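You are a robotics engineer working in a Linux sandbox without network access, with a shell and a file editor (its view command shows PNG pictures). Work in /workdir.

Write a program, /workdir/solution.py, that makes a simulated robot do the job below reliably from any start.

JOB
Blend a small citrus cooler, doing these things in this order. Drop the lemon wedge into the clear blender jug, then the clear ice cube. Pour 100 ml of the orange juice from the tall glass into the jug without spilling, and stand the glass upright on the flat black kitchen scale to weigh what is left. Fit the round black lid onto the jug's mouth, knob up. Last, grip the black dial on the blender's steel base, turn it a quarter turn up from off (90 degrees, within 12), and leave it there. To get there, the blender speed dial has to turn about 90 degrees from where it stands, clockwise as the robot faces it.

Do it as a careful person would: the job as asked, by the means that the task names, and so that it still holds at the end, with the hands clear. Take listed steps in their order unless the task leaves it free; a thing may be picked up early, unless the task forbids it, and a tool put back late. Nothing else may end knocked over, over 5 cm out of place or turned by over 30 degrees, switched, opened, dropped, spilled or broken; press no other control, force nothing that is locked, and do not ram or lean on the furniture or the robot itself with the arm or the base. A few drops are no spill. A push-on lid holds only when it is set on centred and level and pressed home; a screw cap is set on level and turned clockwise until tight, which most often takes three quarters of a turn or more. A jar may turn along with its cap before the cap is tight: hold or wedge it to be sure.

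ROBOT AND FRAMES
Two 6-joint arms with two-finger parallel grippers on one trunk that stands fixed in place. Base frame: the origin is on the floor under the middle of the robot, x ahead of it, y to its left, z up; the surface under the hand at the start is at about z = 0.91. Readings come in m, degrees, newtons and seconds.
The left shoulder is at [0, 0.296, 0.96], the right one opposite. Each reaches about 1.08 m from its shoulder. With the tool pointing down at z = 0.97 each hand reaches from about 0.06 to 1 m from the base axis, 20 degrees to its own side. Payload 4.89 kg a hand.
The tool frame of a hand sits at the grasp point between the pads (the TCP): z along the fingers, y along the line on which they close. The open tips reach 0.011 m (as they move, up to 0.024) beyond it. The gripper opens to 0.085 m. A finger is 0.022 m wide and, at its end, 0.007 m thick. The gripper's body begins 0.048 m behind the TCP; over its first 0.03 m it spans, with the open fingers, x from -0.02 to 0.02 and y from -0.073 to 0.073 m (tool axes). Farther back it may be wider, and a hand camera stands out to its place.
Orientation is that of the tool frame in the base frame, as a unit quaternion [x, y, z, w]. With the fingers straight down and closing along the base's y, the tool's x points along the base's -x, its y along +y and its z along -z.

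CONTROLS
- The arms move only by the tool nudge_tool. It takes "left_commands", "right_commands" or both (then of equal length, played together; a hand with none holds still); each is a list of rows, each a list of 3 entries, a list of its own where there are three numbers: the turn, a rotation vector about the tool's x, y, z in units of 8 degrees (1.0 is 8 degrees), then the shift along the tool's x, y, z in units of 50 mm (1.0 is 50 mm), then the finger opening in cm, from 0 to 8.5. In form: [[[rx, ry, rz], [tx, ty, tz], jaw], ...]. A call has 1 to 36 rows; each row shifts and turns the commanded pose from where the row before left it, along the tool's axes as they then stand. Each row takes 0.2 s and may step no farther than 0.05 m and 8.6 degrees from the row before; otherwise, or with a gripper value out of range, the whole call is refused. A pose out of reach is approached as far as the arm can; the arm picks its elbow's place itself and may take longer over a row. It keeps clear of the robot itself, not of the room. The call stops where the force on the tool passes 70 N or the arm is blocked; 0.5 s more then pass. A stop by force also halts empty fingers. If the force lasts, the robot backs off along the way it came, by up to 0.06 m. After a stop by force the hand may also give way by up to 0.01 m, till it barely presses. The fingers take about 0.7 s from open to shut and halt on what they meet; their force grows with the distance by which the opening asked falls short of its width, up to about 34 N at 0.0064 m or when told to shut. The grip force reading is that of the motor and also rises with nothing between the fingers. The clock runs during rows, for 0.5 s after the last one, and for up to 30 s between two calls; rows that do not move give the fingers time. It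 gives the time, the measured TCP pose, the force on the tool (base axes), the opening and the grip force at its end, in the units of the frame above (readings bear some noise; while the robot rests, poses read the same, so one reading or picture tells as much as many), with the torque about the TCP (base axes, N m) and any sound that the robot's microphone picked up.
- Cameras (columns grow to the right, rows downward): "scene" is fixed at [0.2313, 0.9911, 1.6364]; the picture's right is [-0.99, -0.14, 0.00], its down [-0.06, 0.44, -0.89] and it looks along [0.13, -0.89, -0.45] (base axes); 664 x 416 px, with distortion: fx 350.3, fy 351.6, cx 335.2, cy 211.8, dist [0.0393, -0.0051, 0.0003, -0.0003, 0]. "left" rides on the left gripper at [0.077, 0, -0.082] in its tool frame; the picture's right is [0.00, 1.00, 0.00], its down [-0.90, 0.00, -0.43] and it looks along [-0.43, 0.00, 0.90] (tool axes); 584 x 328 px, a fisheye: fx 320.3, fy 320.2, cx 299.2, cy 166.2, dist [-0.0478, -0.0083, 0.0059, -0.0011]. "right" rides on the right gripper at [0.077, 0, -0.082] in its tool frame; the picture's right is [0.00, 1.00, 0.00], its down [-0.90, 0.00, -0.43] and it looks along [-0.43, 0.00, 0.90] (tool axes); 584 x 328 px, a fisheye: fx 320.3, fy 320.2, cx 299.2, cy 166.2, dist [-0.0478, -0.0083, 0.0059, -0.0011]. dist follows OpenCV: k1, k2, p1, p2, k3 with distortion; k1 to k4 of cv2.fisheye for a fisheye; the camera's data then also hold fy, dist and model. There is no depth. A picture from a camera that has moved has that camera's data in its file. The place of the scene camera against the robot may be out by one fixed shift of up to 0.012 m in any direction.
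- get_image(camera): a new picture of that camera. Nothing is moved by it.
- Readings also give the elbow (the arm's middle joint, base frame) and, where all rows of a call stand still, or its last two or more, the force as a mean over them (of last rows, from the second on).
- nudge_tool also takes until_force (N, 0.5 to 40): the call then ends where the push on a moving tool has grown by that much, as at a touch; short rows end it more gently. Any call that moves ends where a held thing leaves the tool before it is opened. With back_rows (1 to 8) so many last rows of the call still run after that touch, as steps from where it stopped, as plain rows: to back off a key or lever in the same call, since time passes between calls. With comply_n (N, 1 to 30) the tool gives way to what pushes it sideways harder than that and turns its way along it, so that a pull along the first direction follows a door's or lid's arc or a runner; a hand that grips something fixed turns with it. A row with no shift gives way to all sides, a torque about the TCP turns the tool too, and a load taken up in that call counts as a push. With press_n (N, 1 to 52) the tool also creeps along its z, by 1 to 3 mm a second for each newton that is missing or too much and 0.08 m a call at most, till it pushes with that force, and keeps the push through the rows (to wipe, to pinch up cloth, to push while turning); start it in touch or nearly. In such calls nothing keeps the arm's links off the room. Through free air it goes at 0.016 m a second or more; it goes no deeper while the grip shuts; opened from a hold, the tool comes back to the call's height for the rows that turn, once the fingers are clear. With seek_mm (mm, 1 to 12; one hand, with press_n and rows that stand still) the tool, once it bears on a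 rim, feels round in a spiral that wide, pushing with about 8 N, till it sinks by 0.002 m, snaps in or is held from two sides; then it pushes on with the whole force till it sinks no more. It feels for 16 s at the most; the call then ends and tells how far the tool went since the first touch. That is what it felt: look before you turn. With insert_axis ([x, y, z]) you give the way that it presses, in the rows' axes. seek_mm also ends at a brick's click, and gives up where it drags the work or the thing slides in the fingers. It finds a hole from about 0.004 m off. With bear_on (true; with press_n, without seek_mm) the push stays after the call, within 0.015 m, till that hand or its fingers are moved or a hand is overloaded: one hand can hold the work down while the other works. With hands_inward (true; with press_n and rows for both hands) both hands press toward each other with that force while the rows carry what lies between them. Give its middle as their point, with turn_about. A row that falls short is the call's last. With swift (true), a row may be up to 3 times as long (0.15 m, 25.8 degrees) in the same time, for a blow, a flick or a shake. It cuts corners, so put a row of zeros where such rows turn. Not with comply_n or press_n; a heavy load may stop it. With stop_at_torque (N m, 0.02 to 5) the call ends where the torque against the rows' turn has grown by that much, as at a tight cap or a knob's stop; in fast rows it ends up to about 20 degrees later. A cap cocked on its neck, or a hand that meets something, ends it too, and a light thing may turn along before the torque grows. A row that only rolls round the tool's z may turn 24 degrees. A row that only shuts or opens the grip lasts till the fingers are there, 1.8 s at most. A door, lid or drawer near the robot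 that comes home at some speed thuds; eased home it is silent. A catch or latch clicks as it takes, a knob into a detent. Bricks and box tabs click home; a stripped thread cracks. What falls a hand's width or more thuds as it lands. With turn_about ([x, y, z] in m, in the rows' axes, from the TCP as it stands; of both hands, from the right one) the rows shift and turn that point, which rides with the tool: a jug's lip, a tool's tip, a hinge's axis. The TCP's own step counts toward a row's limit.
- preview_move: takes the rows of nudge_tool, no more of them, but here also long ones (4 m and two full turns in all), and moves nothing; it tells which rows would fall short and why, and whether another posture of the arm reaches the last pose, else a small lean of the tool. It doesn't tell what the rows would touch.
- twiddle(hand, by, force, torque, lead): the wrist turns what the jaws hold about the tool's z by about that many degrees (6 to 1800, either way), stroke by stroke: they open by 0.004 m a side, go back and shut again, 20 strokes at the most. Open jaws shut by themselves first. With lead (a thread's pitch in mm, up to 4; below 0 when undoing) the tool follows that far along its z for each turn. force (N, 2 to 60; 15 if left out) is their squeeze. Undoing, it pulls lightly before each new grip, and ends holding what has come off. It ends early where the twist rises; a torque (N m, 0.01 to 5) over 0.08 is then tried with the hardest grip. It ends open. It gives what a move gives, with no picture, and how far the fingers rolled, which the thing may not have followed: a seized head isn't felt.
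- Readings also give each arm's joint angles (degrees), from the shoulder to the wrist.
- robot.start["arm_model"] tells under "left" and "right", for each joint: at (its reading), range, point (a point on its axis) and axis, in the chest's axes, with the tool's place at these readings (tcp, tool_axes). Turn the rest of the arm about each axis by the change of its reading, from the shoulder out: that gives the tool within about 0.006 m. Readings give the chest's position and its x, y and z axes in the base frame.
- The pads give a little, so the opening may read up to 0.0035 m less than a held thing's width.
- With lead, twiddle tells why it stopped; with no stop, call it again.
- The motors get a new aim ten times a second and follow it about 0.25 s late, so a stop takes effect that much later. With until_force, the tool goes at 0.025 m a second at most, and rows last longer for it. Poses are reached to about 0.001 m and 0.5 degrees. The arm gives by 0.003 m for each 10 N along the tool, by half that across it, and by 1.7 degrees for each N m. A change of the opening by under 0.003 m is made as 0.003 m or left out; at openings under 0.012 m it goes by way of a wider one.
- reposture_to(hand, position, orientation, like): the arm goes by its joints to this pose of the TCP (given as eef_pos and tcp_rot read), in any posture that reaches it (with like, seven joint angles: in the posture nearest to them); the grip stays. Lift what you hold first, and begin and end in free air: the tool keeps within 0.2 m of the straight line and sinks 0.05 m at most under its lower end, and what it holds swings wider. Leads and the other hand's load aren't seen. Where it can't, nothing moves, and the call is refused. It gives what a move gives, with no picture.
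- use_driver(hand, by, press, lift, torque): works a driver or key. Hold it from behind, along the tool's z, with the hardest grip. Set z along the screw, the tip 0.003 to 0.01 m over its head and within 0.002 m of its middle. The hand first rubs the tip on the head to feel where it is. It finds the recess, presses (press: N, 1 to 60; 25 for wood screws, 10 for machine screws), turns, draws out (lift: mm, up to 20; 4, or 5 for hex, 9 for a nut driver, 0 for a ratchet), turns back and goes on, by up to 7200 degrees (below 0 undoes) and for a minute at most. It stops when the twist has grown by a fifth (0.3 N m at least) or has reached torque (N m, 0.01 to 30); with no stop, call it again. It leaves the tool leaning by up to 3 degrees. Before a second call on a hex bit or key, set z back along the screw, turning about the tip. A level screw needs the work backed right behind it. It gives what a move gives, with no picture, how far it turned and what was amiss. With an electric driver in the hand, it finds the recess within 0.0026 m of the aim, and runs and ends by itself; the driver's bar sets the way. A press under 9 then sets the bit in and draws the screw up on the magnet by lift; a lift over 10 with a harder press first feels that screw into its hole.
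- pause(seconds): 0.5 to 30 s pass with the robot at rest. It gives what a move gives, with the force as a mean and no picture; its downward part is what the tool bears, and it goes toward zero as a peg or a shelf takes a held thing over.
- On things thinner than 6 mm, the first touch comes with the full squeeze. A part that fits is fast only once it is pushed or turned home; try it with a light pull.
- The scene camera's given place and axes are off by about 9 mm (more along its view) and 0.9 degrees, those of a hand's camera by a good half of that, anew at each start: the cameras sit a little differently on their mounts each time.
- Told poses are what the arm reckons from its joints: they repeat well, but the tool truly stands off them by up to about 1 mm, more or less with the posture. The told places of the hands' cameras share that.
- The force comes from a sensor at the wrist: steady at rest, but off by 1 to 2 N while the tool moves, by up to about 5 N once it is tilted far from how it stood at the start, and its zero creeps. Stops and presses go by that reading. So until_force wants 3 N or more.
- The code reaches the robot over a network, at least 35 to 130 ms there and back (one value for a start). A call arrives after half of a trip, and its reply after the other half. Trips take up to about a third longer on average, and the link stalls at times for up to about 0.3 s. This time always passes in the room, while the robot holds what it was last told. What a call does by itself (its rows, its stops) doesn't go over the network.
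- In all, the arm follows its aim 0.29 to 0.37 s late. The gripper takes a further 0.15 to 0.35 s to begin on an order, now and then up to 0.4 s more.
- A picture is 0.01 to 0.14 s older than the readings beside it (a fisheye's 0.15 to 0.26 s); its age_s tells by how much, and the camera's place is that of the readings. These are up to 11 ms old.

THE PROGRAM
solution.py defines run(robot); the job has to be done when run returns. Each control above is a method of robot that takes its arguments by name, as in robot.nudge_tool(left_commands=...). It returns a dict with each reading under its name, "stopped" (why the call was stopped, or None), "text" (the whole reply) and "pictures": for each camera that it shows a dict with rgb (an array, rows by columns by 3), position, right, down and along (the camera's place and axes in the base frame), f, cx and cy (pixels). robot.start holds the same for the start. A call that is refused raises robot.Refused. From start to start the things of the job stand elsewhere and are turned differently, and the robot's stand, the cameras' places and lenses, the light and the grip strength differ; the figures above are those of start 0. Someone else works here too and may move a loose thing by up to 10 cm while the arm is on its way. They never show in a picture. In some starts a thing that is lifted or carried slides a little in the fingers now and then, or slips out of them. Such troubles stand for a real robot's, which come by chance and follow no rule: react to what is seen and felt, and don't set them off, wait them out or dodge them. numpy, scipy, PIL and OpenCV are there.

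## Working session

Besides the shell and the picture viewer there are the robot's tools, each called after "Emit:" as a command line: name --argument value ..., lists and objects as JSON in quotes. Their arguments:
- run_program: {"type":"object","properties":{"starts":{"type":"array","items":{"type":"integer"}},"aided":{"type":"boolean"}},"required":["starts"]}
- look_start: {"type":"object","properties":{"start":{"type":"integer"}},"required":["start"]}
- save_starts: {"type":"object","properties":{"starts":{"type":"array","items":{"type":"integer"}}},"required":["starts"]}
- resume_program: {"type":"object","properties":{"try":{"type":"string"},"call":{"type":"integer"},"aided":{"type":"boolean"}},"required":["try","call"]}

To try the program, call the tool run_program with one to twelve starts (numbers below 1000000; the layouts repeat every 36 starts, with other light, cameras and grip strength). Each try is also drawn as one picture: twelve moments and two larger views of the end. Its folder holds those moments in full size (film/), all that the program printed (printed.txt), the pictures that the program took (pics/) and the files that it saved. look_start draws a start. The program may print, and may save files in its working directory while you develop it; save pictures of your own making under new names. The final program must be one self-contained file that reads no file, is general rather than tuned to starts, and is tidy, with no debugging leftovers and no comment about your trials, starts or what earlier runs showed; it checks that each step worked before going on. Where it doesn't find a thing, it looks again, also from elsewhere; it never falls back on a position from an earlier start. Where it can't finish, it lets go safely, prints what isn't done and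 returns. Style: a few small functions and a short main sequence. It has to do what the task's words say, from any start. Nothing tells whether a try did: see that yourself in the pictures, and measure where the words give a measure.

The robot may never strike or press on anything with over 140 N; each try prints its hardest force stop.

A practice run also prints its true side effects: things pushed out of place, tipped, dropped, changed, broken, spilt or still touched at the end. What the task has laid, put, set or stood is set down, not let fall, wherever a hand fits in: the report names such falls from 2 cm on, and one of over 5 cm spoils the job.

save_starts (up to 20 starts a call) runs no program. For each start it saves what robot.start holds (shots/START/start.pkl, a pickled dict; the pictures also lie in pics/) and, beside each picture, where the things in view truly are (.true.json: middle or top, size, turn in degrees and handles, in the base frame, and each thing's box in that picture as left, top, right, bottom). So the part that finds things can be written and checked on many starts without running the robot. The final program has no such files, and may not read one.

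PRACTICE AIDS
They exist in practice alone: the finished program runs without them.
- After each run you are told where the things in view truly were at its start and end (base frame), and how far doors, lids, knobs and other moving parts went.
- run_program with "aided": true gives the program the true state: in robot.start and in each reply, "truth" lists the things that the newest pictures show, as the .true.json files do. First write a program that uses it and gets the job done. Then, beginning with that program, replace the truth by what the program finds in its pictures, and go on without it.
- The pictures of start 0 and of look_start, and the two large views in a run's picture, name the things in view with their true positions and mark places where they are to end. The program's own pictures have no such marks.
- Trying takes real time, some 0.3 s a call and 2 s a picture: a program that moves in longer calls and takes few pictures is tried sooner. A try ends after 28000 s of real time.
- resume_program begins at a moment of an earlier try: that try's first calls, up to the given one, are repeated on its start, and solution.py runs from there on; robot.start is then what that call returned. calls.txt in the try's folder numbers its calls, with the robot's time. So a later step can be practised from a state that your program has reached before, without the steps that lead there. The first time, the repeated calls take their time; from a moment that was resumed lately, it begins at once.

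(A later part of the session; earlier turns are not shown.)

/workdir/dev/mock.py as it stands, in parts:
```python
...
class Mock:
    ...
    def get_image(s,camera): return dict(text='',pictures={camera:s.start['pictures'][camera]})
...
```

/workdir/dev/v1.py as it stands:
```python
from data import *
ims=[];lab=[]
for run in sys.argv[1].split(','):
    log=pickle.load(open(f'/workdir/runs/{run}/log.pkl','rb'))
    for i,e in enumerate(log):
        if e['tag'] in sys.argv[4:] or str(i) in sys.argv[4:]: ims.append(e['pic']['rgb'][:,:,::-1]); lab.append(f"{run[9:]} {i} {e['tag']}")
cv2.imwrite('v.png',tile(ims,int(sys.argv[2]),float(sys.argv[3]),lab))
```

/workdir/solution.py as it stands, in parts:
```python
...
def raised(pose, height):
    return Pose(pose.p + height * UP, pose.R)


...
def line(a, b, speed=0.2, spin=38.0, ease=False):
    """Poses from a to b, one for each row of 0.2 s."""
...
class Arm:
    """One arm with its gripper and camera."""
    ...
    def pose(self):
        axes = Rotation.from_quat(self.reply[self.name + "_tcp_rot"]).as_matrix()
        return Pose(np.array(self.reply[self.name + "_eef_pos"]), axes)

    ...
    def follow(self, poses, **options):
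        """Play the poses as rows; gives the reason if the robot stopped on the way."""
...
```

```bash
cd /workdir; sed -n '/take_glass$/,$p' runs/017_start407/dev.txt | cut -c1-230 | grep -v "fit_scale\|juice_in_glass\|pic " | head -42; echo; sed -n '/take_glass$/,$p' runs/017_start403/dev.txt | cut -c1-230 | grep -v "fit_scale\|juice_in_glass\|pic " | head -48
```

```text
102 118    fit_juice 1 [ 0.5819 -0.0584  0.0815] 0.6 err [-2.1  0.6]
107 120    fit_juice 1 [ 0.5832 -0.0591  0.0808] 0.5 err [-0.8 -0.1]
111 125  > right {'until_force': 4} [0.5828, -0.0588, 0.9795] 0.0853 [0.2, -2.1, -3.8] []
112 127  > right {} [0.5829, -0.0589, 0.9795] 0.0615 [0.2, -1.8, -3.7] []
120 138    fit_depth  0.054600000000000024 0.65 
127 156  > right {} [0.5779, 0.1413, 1.3588] 0.0619 [3.8, -1.7, -7.6] ['heard: thud, thud']
129 157    fit_depth  0.017000000000000008 0.58 
134 164  > right {} [0.413, -0.0472, 1.0378] 0.0619 [0.4, -1.5, -7.4] []
141 171  > right {'until_force': 4} [0.5964, -0.2034, 1.0259] 0.0619 [-1.3, -0.5, -8.0] ["stopped in row 7 (right hand): the force on the tool changed by as much as was asked; the commanded pose now lies on the row's lin"]
142 172  > right {} [0.5964, -0.2035, 1.0259] 0.0853 [-1.6, -0.8, -3.5] []
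149 176    fit_juice 1 [ 0.5957 -0.2043  0.0447] 0.53 err [-2.3 -0.3]
149 176 PRINT 94 ml of juice are in the jug.
156 181    fit_lid 2 [0.4799 0.2504] 0.88 err [-0.1  0.4]
161 185    fit_blender 1 [0.5996 0.1203] 0.46 
166 188    fit_lid 1 [0.4795 0.2508] 0.84 err [-0.5  0.8]
167 189  > left {} [0.4564, 0.2595, 1.0297] 0.0751 [0.2, -0.8, -0.2] []
172 192    fit_lid 1 [0.4799 0.2504] 0.72 err [-0.1  0.4]
174 195  > left {'until_force': 5} [0.4799, 0.2506, 0.956] 0.0751 [0.0, -1.4, -0.1] []
175 197  > left {} [0.4799, 0.2507, 0.9581] 0.0503 [-1.0, -1.5, 4.5] []
179 199  > left {} [0.4799, 0.2508, 1.038] 0.0503 [-0.3, -1.6, -1.6] []
181 200    fit_lid 1 [0.4806 0.2505] 0.75 err [-0.4  0.5]
186 211  > left {'until_force': 8} [0.6002, 0.1206, 1.2902] 0.0503 [-0.1, -1.6, -0.6] []
186 211 PRINT Trouble: the lid did not meet the jug.
192 225  > left {'until_force': 4} [0.4794, 0.2497, 0.9582] 0.0503 [-0.4, -1.3, -0.4] ["stopped in row 18 (left hand): the force on the tool changed by as much as was asked; the commanded pose now lies on the row's lin"]
193 227  > left {} [0.4794, 0.2497, 0.9583] 0.0755 [-0.1, -1.5, -0.1] []
195 230  > left {'until_force': 10} [0.4617, 0.2548, 1.0257] 0.0755 [0.0, -1.6, -0.6] []
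196 232  > left {} [0.4618, 0.2548, 1.0258] 0.0853 [-0.1, -1.4, -1.0] []
203 237    fit_lid 2 [0.4803 0.2508] 0.87 err [0.3 1.8]
203 237    fit_lid 2 [0.4803 0.2508] 0.87 err [0.3 1.8]
207 239    fit_lid 2 [0.4803 0.2508] 0.87 err [0.3 1.8]
212 244    fit_blender 1 [0.5998 0.1203] 0.47 
217 246    fit_lid 1 [0.4801 0.2504] 0.84 err [0.1 1.4]
218 248  > left {} [0.4565, 0.2597, 1.0309] 0.0751 [-0.1, -1.1, 0.4] []
223 250    fit_lid 1 [0.4806 0.2503] 0.72 err [0.6 1.3]
225 253  > left {'until_force': 5} [0.4805, 0.2504, 0.9556] 0.0751 [-0.3, -1.7, 0.1] []
226 255  > left {} [0.4804, 0.2505, 0.9581] 0.0503 [-1.0, -2.1, 4.6] []
230 258  > left {} [0.4816, 0.25, 1.0379] 0.0503 [-0.2, -1.4, -1.5] []
232 259    fit_lid 1 [0.4821 0.25  ] 0.76 err [ 0.1 -0. ]
237 270  > left {'until_force': 8} [0.6002, 0.1202, 1.2914] 0.0503 [0.2, -1.6, -0.9] []
237 270 PRINT Trouble: the lid did not meet the jug.
243 284  > left {'until_force': 4} [0.4802, 0.2507, 0.9581] 0.0503 [-0.3, -1.9, 0.1] ["stopped in row 18 (left hand): the force on the tool changed by as much as was asked; the commanded pose now lies on the row's lin"]
244 285  > left {} [0.4802, 0.2507, 0.9581] 0.0755 [-0.5, -2.1, 0.2] []

91 112    fit_juice 1 [ 0.4015 -0.1452  0.082 ] 0.59 err [-1.5 -0.2]
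96 115    fit_juice 1 [ 0.402  -0.145   0.0815] 0.51 err [-1.  0.]
100 120  > right {'until_force': 4} [0.4028, -0.145, 0.98] 0.0851 [-2.1, 1.2, 1.5] []
101 122  > right {} [0.4028, -0.1451, 0.98] 0.0611 [-1.6, 1.3, 1.7] []
109 134    fit_depth  0.03820000000000002 0.57 
118 153    fit_depth  0.09680000000000004 0.11 
118 153 PRINT Trouble: the juice does not show in the hand.
123 162  > right {'until_force': 4} [0.4034, -0.1457, 1.0252] 0.0614 [-1.9, 0.8, -1.6] ["stopped in row 4 (right hand): the force on the tool changed by as much as was asked; the commanded pose now lies on the row's lin"]
124 163  > right {} [0.4034, -0.1457, 1.0254] 0.0851 [-2.6, 1.1, 2.2] []
126 166  > right {'until_force': 10} [0.3336, -0.145, 1.025] 0.0851 [-1.8, 0.6, 1.6] []
133 171    fit_lid 2 [0.4994 0.2874] 0.92 err [-0.6  0.4]
133 171    fit_juice 2 [ 0.3858 -0.142   0.0475] 0.73 err [-3.2  4. ]
133 171    fit_juice 2 [ 0.3858 -0.142   0.0475] 0.73 err [-3.2  4. ]
138 177    fit_juice 1 [ 0.3885 -0.1467  0.0455] 0.6 err [-0.5 -0.7]
143 180    fit_juice 1 [ 0.3878 -0.1465  0.0452] 0.55 err [-1.2 -0.5]
147 184  > right {'until_force': 4} [0.3888, -0.1459, 0.9801] 0.0851 [-2.9, 1.2, 1.5] []
148 187  > right {} [0.3889, -0.1459, 0.9791] 0.0603 [-2.3, 0.2, 2.3] []
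160 197  > right {} [0.5975, -0.2519, 1.0399] 0.0614 [-0.6, -2.8, 13.7] []
162 198  > right {'until_force': 4} [0.5967, -0.2509, 1.0394] 0.0614 [-1.5, 0.4, -0.8] ["stopped in row 3 (right hand): the force on the tool changed by as much as was asked; the commanded pose now lies on the row's lin"]
163 200  > right {} [0.5958, -0.2514, 1.0396] 0.0851 [-0.8, 1.0, 2.4] []
170 204    fit_juice 1 [ 0.6015 -0.2556  0.0465] 0.57 err [-1.5 -0.6]
170 204 PRINT 92 ml of juice are in the jug.
177 209    fit_lid 2 [0.4996 0.2876] 0.92 err [-0.4  0.6]
182 213    fit_blender 1 [0.5998 0.07  ] 0.45 
187 217    fit_lid 1 [0.4998 0.2872] 0.89 err [-0.2  0.2]
188 218  > left {} [0.4745, 0.2963, 1.0303] 0.0751 [-0.6, -0.2, 0.2] []
193 221    fit_lid 1 [0.5007 0.2878] 0.85 err [0.7 0.8]
195 224  > left {'until_force': 5} [0.4997, 0.2864, 0.9556] 0.0751 [-0.5, 0.2, 0.5] []
196 226  > left {} [0.4999, 0.2865, 0.9577] 0.0522 [-0.8, -0.2, 4.5] []
200 229  > left {} [0.4997, 0.2863, 1.0376] 0.0522 [-0.5, 0.6, -1.3] []
202 230    fit_lid 1 [0.4999 0.2862] 0.83 err [-0.1  0.2]
207 242  > left {'until_force': 8} [0.5984, 0.0701, 1.2914] 0.0522 [-0.6, 0.7, -0.8] []
207 242 PRINT Trouble: the lid did not meet the jug.
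213 256  > left {'until_force': 4} [0.5001, 0.2865, 0.9583] 0.0522 [-0.4, 0.6, 0.5] ["stopped in row 18 (left hand): the force on the tool changed by as much as was asked; the commanded pose now lies on the row's lin"]
214 258  > left {} [0.5, 0.2866, 0.9582] 0.0781 [-0.5, 0.5, 0.1] []
216 262  > left {'until_force': 10} [0.4824, 0.2932, 1.0257] 0.0781 [-0.9, 0.5, -0.2] []
217 263  > left {} [0.4825, 0.2931, 1.0258] 0.0847 [-0.9, 0.4, -0.2] []
222 267  > left {} [0.32, 0.3602, 1.3411] 0.0847 [-0.9, 0.0, -0.1] []
226 269    fit_lid 2 [0.499  0.2872] 0.91 err [-1.   1.2]
226 269    fit_lid 2 [0.499  0.2872] 0.91 err [-1.   1.2]
230 272    fit_lid 2 [0.4988 0.2872] 0.92 err [-1.2  1.2]
235 276    fit_blender 1 [0.5999 0.07  ] 0.47 
240 280    fit_lid 1 [0.4998 0.2863] 0.9 err [-0.2  0.3]
241 282  > left {} [0.4748, 0.2953, 1.03] 0.0747 [-0.7, 0.3, 0.5] []
246 284    fit_lid 1 [0.5001 0.2863] 0.85 err [0.1 0.3]
248 287  > left {'until_force': 5} [0.4999, 0.2868, 0.956] 0.0747 [-0.9, 0.4, 0.4] []
249 289  > left {} [0.4999, 0.287, 0.958] 0.0514 [-1.8, 0.2, 5.0] []
253 292  > left {} [0.5008, 0.287, 1.0382] 0.0514 [-0.6, 0.1, -1.6] []
```

View /workdir/runs/017_start407/film.png

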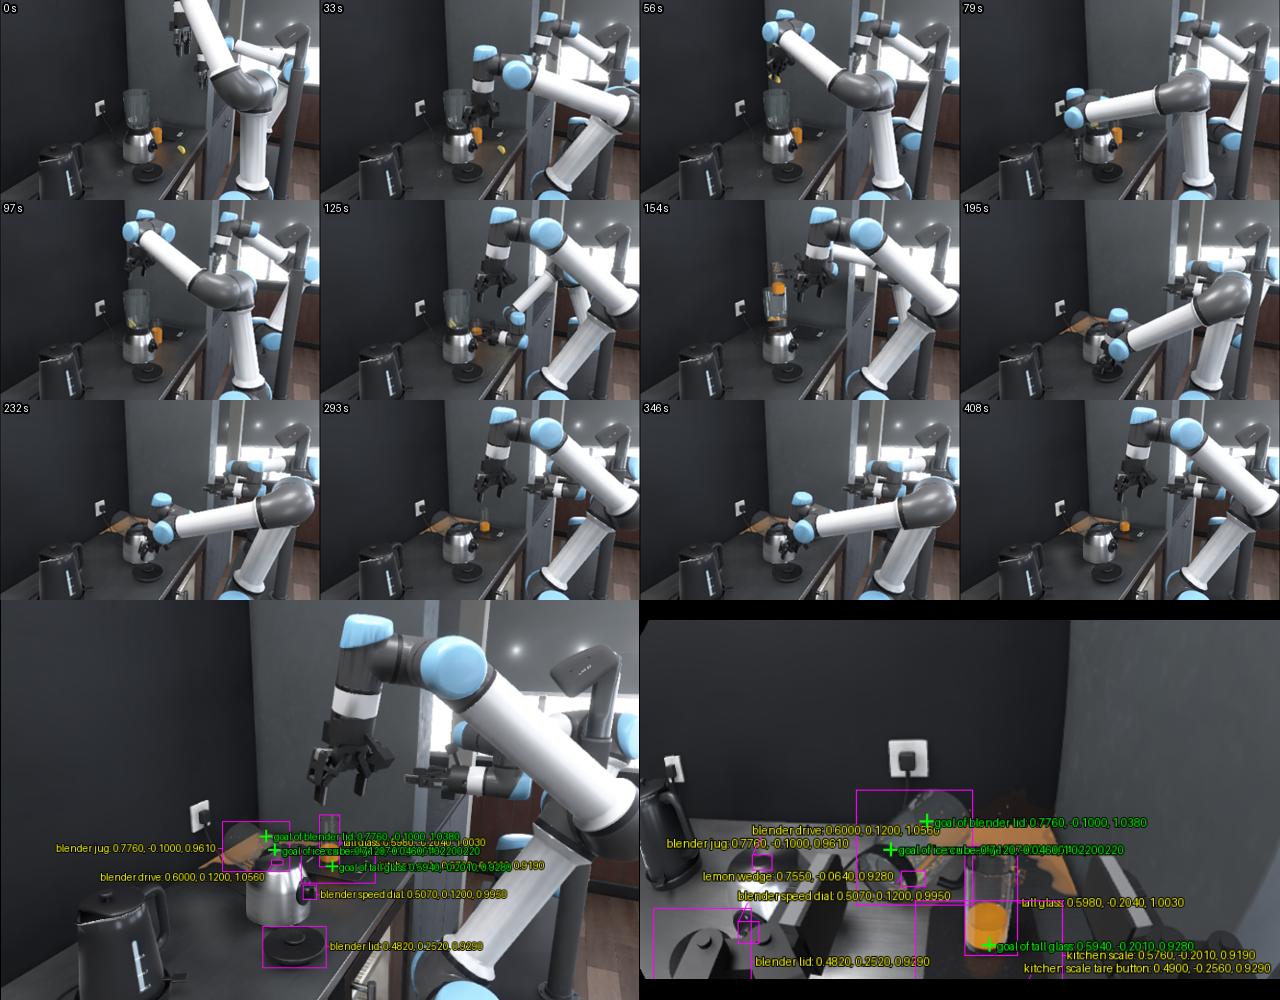

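```bash
cd /workdir && sed -n '/fit_lid_on_jug\/inspect/,/lid_in_hand/p' runs/017_start400/dev.txt | cut -c1-200 | grep -v "fit_scale\|juice_in_glass"; echo; head -50 runs/017_start409/dev.txt | cut -c1-260 | grep -v "fit_scale\|fit_lid\|fit_juice"; grep -h fit_depth runs/017*/dev.txt | awk '{printf "%.4f ",$4}'; tail -22 runs/017_start403/dev.txt | cut -c1-200 | grep ">\|PRINT"; cd dev;  python3 v1.py 017_start403,017_start407 3 0.8 depth_in_hand stand_on_scale/has_moved
```

```text
153 178 pic 22 left fit_lid_on_jug/inspect
153 178    fit_lid 1 [0.5196 0.3644] 0.9 err [-0.4  0.4]
154 179  > left {} [0.4958, 0.3732, 1.0295] 0.0753 [-0.3, -0.6, -0.4] []
159 181 pic 23 left fit_lid_on_jug/has_moved
159 181    fit_lid 1 [0.5429 0.4252] 0.64 err [-2.1 -0.8]
161 184  > left {'until_force': 5} [0.5181, 0.3643, 0.9629] 0.0753 [0.0, -0.3, -0.6] ["stopped in row 11 (left hand): the force on the tool changed by as much as was asked; the commanded pose now lies
161 184 PRINT Trouble: the fingers met something beside the lid's knob.
162 186  > left {} [0.518, 0.3643, 0.9631] 0.0853 [0.0, -0.2, -0.5] []
167 190 pic 24 left overlook
169 191 pic 25 right overlook
169 191    fit_lid 2 [0.5468 0.4258] 0.92 err [ 0.8 -1.2]
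169 191    fit_lid 2 [0.5468 0.4258] 0.92 err [ 0.8 -1.2]
171 192 pic 26 left fit_lid_on_jug/overlook
173 193 pic 27 right fit_lid_on_jug/overlook
173 193    fit_lid 2 [0.5466 0.4261] 0.94 err [ 0.6 -0.9]
178 197 pic 28 left fit_lid_on_jug
178 197    fit_blender 1 [0.6496 0.1201] 0.5 
183 201 pic 29 left fit_lid_on_jug/inspect
183 201    fit_lid 1 [0.5455 0.4273] 0.89 err [-0.5  0.3]
184 202  > left {} [0.5227, 0.4345, 1.0297] 0.0753 [0.0, -0.4, -0.4] []
189 204 pic 30 left fit_lid_on_jug/has_moved
189 204    fit_lid 1 [0.5461 0.4269] 0.84 err [ 0.1 -0.1]
191 207  > left {'until_force': 5} [0.546, 0.4277, 0.9556] 0.0753 [0.1, -0.1, -0.5] []
192 209  > left {} [0.5455, 0.4277, 0.9581] 0.0508 [-0.5, -0.4, 4.1] []
196 212  > left {} [0.5456, 0.4275, 1.0383] 0.0508 [-0.2, -0.3, -2.2] []
198 213 pic 31 left fit_lid_on_jug/lid_in_hand

0 0 pic 0 right 
0 0 pic 1 left 
0 0    fit_blender 2 [0.5527 0.1184] 0.5 
8 10 pic 2 left survey
10 12 pic 3 right survey
10 12    fit_blender 4 [0.5525 0.1178] 0.55 
10 12    fit_lemon 4 [ 0.6154 -0.0191 47.143 ] 0.42 err [11.4 -4.1]
15 24 pic 4 left survey/find
15 24    fit_lemon 5 [  0.6034  -0.0353 133.9306] 0.21 err [ -0.6 -20.3]
20 28 pic 5 left survey/find
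20 28    fit_lemon 6 [  0.6034  -0.0353 133.9306] 0.21 err [ -0.6 -20.3]
25 32 pic 6 left survey/find
25 32    fit_lemon 7 [  0.6034  -0.0353 133.9306] 0.21 err [ -0.6 -20.3]
33 38 pic 7 right survey/find
33 38    fit_lemon 8 [  0.6034  -0.0353 133.9306] 0.21 err [ -0.6 -20.3]
38 42 pic 8 right survey/find
38 42    fit_lemon 9 [  0.6034  -0.0353 133.9306] 0.21 err [ -0.6 -20.3]
43 46 pic 9 right survey/find
43 46    fit_lemon 10 [  0.6034  -0.0353 133.9306] 0.21 err [ -0.6 -20.3]
51 53 pic 10 left survey/find
51 53    fit_lemon 11 [  0.6034  -0.0353 133.9306] 0.21 err [ -0.6 -20.3]
56 57 pic 11 left survey/find
56 57    fit_lemon 12 [  0.6034  -0.0353 133.9306] 0.21 err [ -0.6 -20.3]
61 62 pic 12 left survey/find
61 62    fit_lemon 13 [  0.6034  -0.0353 133.9306] 0.21 err [ -0.6 -20.3]
66 66  > left {} [0.3198, 0.3605, 1.3405] 0.0853 [0.0, -0.6, -0.8] []
71 70 pic 13 right survey/find
71 70    fit_lemon 14 [  0.6034  -0.0353 133.9306] 0.21 err [ -0.6 -20.3]
76 74 pic 14 right survey/find
76 74    fit_lemon 15 [  0.6048  -0.0172 264.0434] 0.56 err [ 0.8 -2.2]
76 74    fit_ice 15 [ 0.5508  0.3156 24.    ] 0.33 err [-0.2  0.6]
76 74    plan_pinch 0.0101 right [ 0.6045 -0.0197  0.9372] [ 0.02  0.21 -0.98] [-0.1  -0.97 -0.21] 0.056
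76 74 PRINT Trouble: there is no clear way for the right hand.
81 90 pic 15 left overlook
83 91 pic 16 right overlook
83 91    fit_lemon 2 None 0.0 
88 96 pic 17 left find
88 96    fit_lemon 3 [  0.6105  -0.0515 141.2718] 0.17 err [  6.5 -36.5]
93 99 pic 18 left find
93 99    fit_lemon 4 [  0.6105  -0.0515 141.2718] 0.17 err [  6.5 -36.5]
98 102 pic 19 left find
0.0808 0.0454 0.0806 0.0450 0.0792 0.0366 0.0812 0.0452 0.0382 0.0968 0.0808 0.0464 0.0546 0.0170 341 404  > left {} [0.4749, 0.298, 1.0314] 0.0751 [-0.7, 0.1, -0.1] []
348 410  > left {'until_force': 5} [0.4996, 0.2879, 0.9564] 0.0751 [-0.6, 0.6, 0.2] []
349 412  > left {} [0.4998, 0.2881, 0.9581] 0.0503 [-1.5, 0.2, 5.2] []
351 414  > left {} [0.4993, 0.288, 1.0369] 0.0396 [-0.9, 0.2, -0.1] ['stopped in row 5 (left hand): the held thing left the tool; the commanded pose is now the measured one']
351 414 PRINT Trouble: the left hand did not get where it was sent (stopped in row 5 (left hand): the held thing left the tool; the commanded pose is now the measured one).
356 418  > left {'until_force': 4} [0.4993, 0.2882, 0.9749] 0.0 [-0.9, 0.5, 1.4] ["stopped in row 13 (left hand): the force on the tool changed by as much as was asked; the commanded pose now lies on 
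357 420  > left {} [0.4993, 0.2882, 0.9749] 0.044 [-0.6, 0.6, 0.4] []
359 423  > left {'until_force': 10} [0.4825, 0.2944, 1.0424] 0.044 [-1.0, 0.4, -0.6] []
360 425  > left {} [0.4825, 0.2943, 1.0424] 0.0851 [-0.2, 0.6, -0.3] []
363 428 PRINT Not done: fit the lid; turn the dial.
```

View /workdir/dev/v.png

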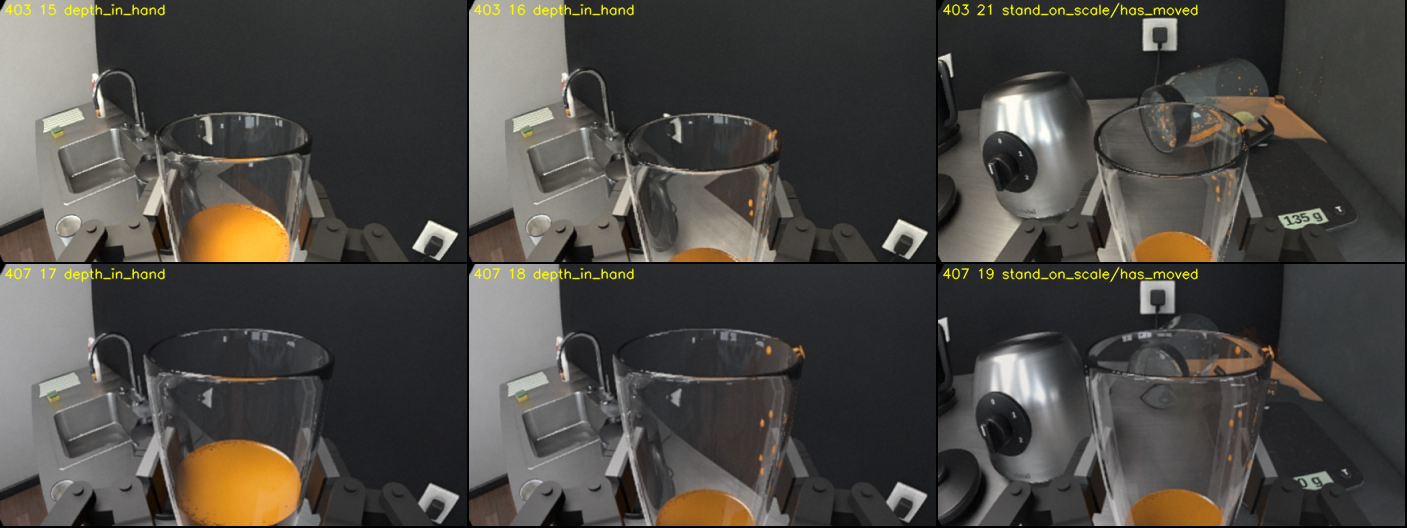

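```bash
cd /workdir && sed -n '98,125p' runs/017_start403/calls.txt | tr '\n' ';'; cat > dev/r3.py <<'EOF'

def run(robot):
    a=Arm(robot,'right'); a.opening=0; p0=a.pose
    def show(tag):
        im=robot.get_image(camera='right'); t=[t for t in im.get('truth') or [] if t['name']=='tall glass']
        r=a.reply
        print(tag,r['t'],a.pose.p.round(3),'grip',round(a.pose.p[2]-t[0]['centre'][2]+0.075,4) if t else None,'tilt',t[0]['tilt'] if t else None,a.gap,r['right_grasp_force'],r['right_wrist_force'],r['stopped'])
    show('start')
    for h in (0.02,0.04,0.06,0.09,0.12,0.16,0.2,0.25,0.3):
        a.follow(line(a.pose,raised(p0,h),speed=0.08)); show(h)
    for i in range(8):
        a.follow(line(a.pose,raised(p0,0.3-0.08*(1-i%2)),speed=0.05)); show('ud')
EOF
cat src/*.py dev/r3.py > solution.py
```

```text
98 116.2 s nudge_tool;99 116.3 s preview_move;100 119.5 s nudge_tool;101 121.7 s nudge_tool;102 121.7 s preview_move;103 124.5 s nudge_tool;104 124.7 s preview_move;105 124.8 s preview_move;106 130.4 s nudge_tool;107 132.4 s pause;108 133.6 s pause;109 133.6 s get_image;110 133.8 s preview_move;111 138.7 s nudge_tool;112 138.9 s preview_move;113 146.2 s nudge_tool;114 146.3 s preview_move;115 149.8 s nudge_tool;116 151.9 s pause;117 153.0 s pause;118 153.1 s get_image;119 153.3 s preview_move;120 153.4 s preview_move;121 159.9 s nudge_tool;122 160.0 s preview_move;123 161.5 s nudge_tool;124 162.8 s nudge_tool;125 162.9 s preview_move;
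```

Emit:
resume_program --try "017_start403" --call 101 --aided true

```text
start 403: the program ran to its end; ended at 156 s after 52 calls; force stops 0; side effects: highball is still touched; picture: runs/018_start403/film.png
truly, at the start (base frame, m): lemon wedge middle [0.385, -0.018, 0.918]; blender jug middle [0.6, 0.045, 1.163], turned -90.0 degrees; ice cube middle [0.481, -0.025, 0.922], turned 149.0 degrees; tall glass middle [0.403, -0.145, 0.985], turned 6.0 degrees; kitchen scale pan top [0.596, -0.25, 0.928], turned -90.0 degrees; blender lid middle [0.5, 0.287, 0.929], turned 67.0 degrees; blender speed dial middle [0.507, 0.07, 0.995], turned to 0.0 degrees (shut 0.0, open 120.0)
truly, at the end (base frame, m): lemon wedge middle [0.595, 0.09, 1.098]; blender jug middle [0.6, 0.045, 1.163], turned -90.0 degrees; ice cube middle [0.634, 0.065, 1.099], turned -10.0 degrees; tall glass middle [0.405, -0.144, 1.263], turned 8.0 degrees; kitchen scale pan top [0.596, -0.25, 0.928], turned -90.0 degrees; blender lid middle [0.5, 0.287, 0.929], turned 67.0 degrees; blender speed dial middle [0.507, 0.07, 0.995], turned to 0.0 degrees (shut 0.0, open 120.0); blender drive middle [0.6, 0.07, 1.056], turned to 0.0 degrees (shut 0.0, open 180.0); kitchen scale tare button middle [0.492, -0.305, 0.929], slid to -0.0 (shut 0.0, open 0.002); kitchen scale middle [0.578, -0.25, 0.919], turned -90.0 degrees; blender middle [0.6, 0.07, 0.985], turned -90.0 degrees
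truly, parts that move: blender speed dial turns from 0 (shut) to 120 (open) degrees: 0 at the start, 0 to 0 on the way, 0 at the end; kitchen scale tare button slides from 0 (shut) to 2 (open) mm: -0 at the start, -0 to -0 on the way, -0 at the end; bottle cooler door turns from 0 (shut) to 112 (open) degrees: 0 at the start, 0 to 0 on the way, 0 at the end; blender drive turns from 0 (shut) to 180 (open) degrees: 0 at the start, 0 to 0 on the way, 0 at the end
start 121.7 [ 0.403 -0.145  0.98 ] grip 0.07 tilt 0 0.0611 22.5 [-1.6, 1.3, 1.7] None
0.02 123.0 [ 0.402 -0.145  1.   ] grip 0.0901 tilt 0 0.0614 0.5 [-1.4, 0.5, 0.1] None
0.04 124.3 [ 0.403 -0.145  1.019] grip 0.0911 tilt 0 0.0625 23.2 [-1.6, 1.0, -3.3] None
0.06 125.6 [ 0.402 -0.145  1.041] grip 0.0906 tilt 0 0.0625 23.1 [-1.8, 1.0, -3.6] None
0.09 127.0 [ 0.403 -0.145  1.07 ] grip 0.0912 tilt 0 0.0625 23.7 [-1.7, 0.5, -3.2] None
0.12 128.4 [ 0.402 -0.145  1.1  ] grip 0.091 tilt 0 0.0625 22.9 [-1.9, 0.9, -3.0] None
0.16 129.9 [ 0.402 -0.145  1.139] grip 0.0914 tilt 0 0.0625 23.1 [-1.7, 1.1, -4.1] None
0.2 131.4 [ 0.403 -0.144  1.18 ] grip 0.0912 tilt 0 0.0625 22.9 [-2.1, -0.2, -3.9] None
0.25 133.2 [ 0.402 -0.145  1.23 ] grip 0.0905 tilt 0 0.0625 23.2 [-2.2, 1.1, -3.7] None
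0.3 134.9 [ 0.402 -0.145  1.28 ] grip 0.0912 tilt 0 0.0625 22.6 [-1.3, 0.8, -3.1] None
ud 137.6 [ 0.404 -0.145  1.2  ] grip 0.0908 tilt 0 0.0625 22.4 [-2.4, 0.0, -2.6] None
ud 140.4 [ 0.402 -0.145  1.28 ] grip 0.0913 tilt 0 0.0625 23.2 [-1.6, 0.9, -3.4] None
ud 143.1 [ 0.404 -0.145  1.2  ] grip 0.0906 tilt 0 0.0625 22.8 [-1.7, 1.1, -2.7] None
ud 145.8 [ 0.401 -0.145  1.28 ] grip 0.0912 tilt 0 0.0625 22.4 [-1.7, 0.6, -4.1] None
ud 148.6 [ 0.403 -0.145  1.2  ] grip 0.0914 tilt 0 0.0625 22.7 [-1.8, 1.1, -3.2] None
ud 151.1 [ 0.403 -0.145  1.279] grip 0.0918 tilt 1 0.0622 22.6 [-2.3, 0.5, -3.8] None
ud 153.7 [ 0.402 -0.145  1.2  ] grip 0.0922 tilt 0 0.0622 23.2 [-2.1, 0.5, -3.0] None
ud 156.2 [ 0.403 -0.145  1.28 ] grip 0.0918 tilt 0 0.0622 22.7 [-2.2, 1.3, -4.1] None
```

```bash
cd /workdir && sed -n '50,200p' runs/017_start409/dev.txt | cut -c1-200 | grep -v "fit_scale\|fit_lid\|fit_juice\|find$" | uniq -f2 | tail -22; cd dev;  python3 v1.py 017_start409 4 0.68 0 1 2 3 4 5 6 7 8 9 10 11 12 13 14 16
```

```text
220 203    plan_pinch 0.0102 right [ 0.6035 -0.0193  0.9372] [ 0.01  0.21 -0.98] [-0.04 -0.98 -0.21] 0.056
220 203 PRINT Trouble: there is no clear way for the right hand.
225 215 pic 41 left overlook
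227 216 pic 42 right overlook
227 216    fit_lemon 2 None 0.0 
232 221    fit_lemon 3 [   0.6104   -0.053  -218.9302] 0.21 err [  6.4 -38. ]
237 224    fit_lemon 4 [   0.6104   -0.053  -218.9302] 0.21 err [  6.4 -38. ]
242 227    fit_lemon 5 [   0.6104   -0.053  -218.9302] 0.21 err [  6.4 -38. ]
250 234    fit_lemon 6 [   0.6104   -0.053  -218.9302] 0.21 err [  6.4 -38. ]
255 237    fit_lemon 7 [  0.589   -0.0173 167.0976] 0.48 err [-15.   -2.3]
255 237    plan_pinch 0.015 right [ 0.5959 -0.0189  0.9374] [-0.57  0.13 -0.81] [ 0.79 -0.18 -0.59] 0.056
260 241 pic 48 right drop_in_jug/inspect
260 241    fit_lemon 1 None 0.0 
262 242 pic 49 right drop_in_jug/inspect
262 242    fit_lemon 1 None 0.0 
264 243 pic 50 right drop_in_jug/inspect
264 243    fit_lemon 1 None 0.0 
266 244 pic 51 right drop_in_jug/inspect
266 244    fit_lemon 1 None 0.0 
266 244 PRINT Trouble: the lemon is not where it seemed to be.
269 247 PRINT Not done: drop the lemon wedge into the jug; drop the ice cube into the jug; pour the juice and stand the glass on the scale; fit the lid; turn the dial.
269 247 end
```

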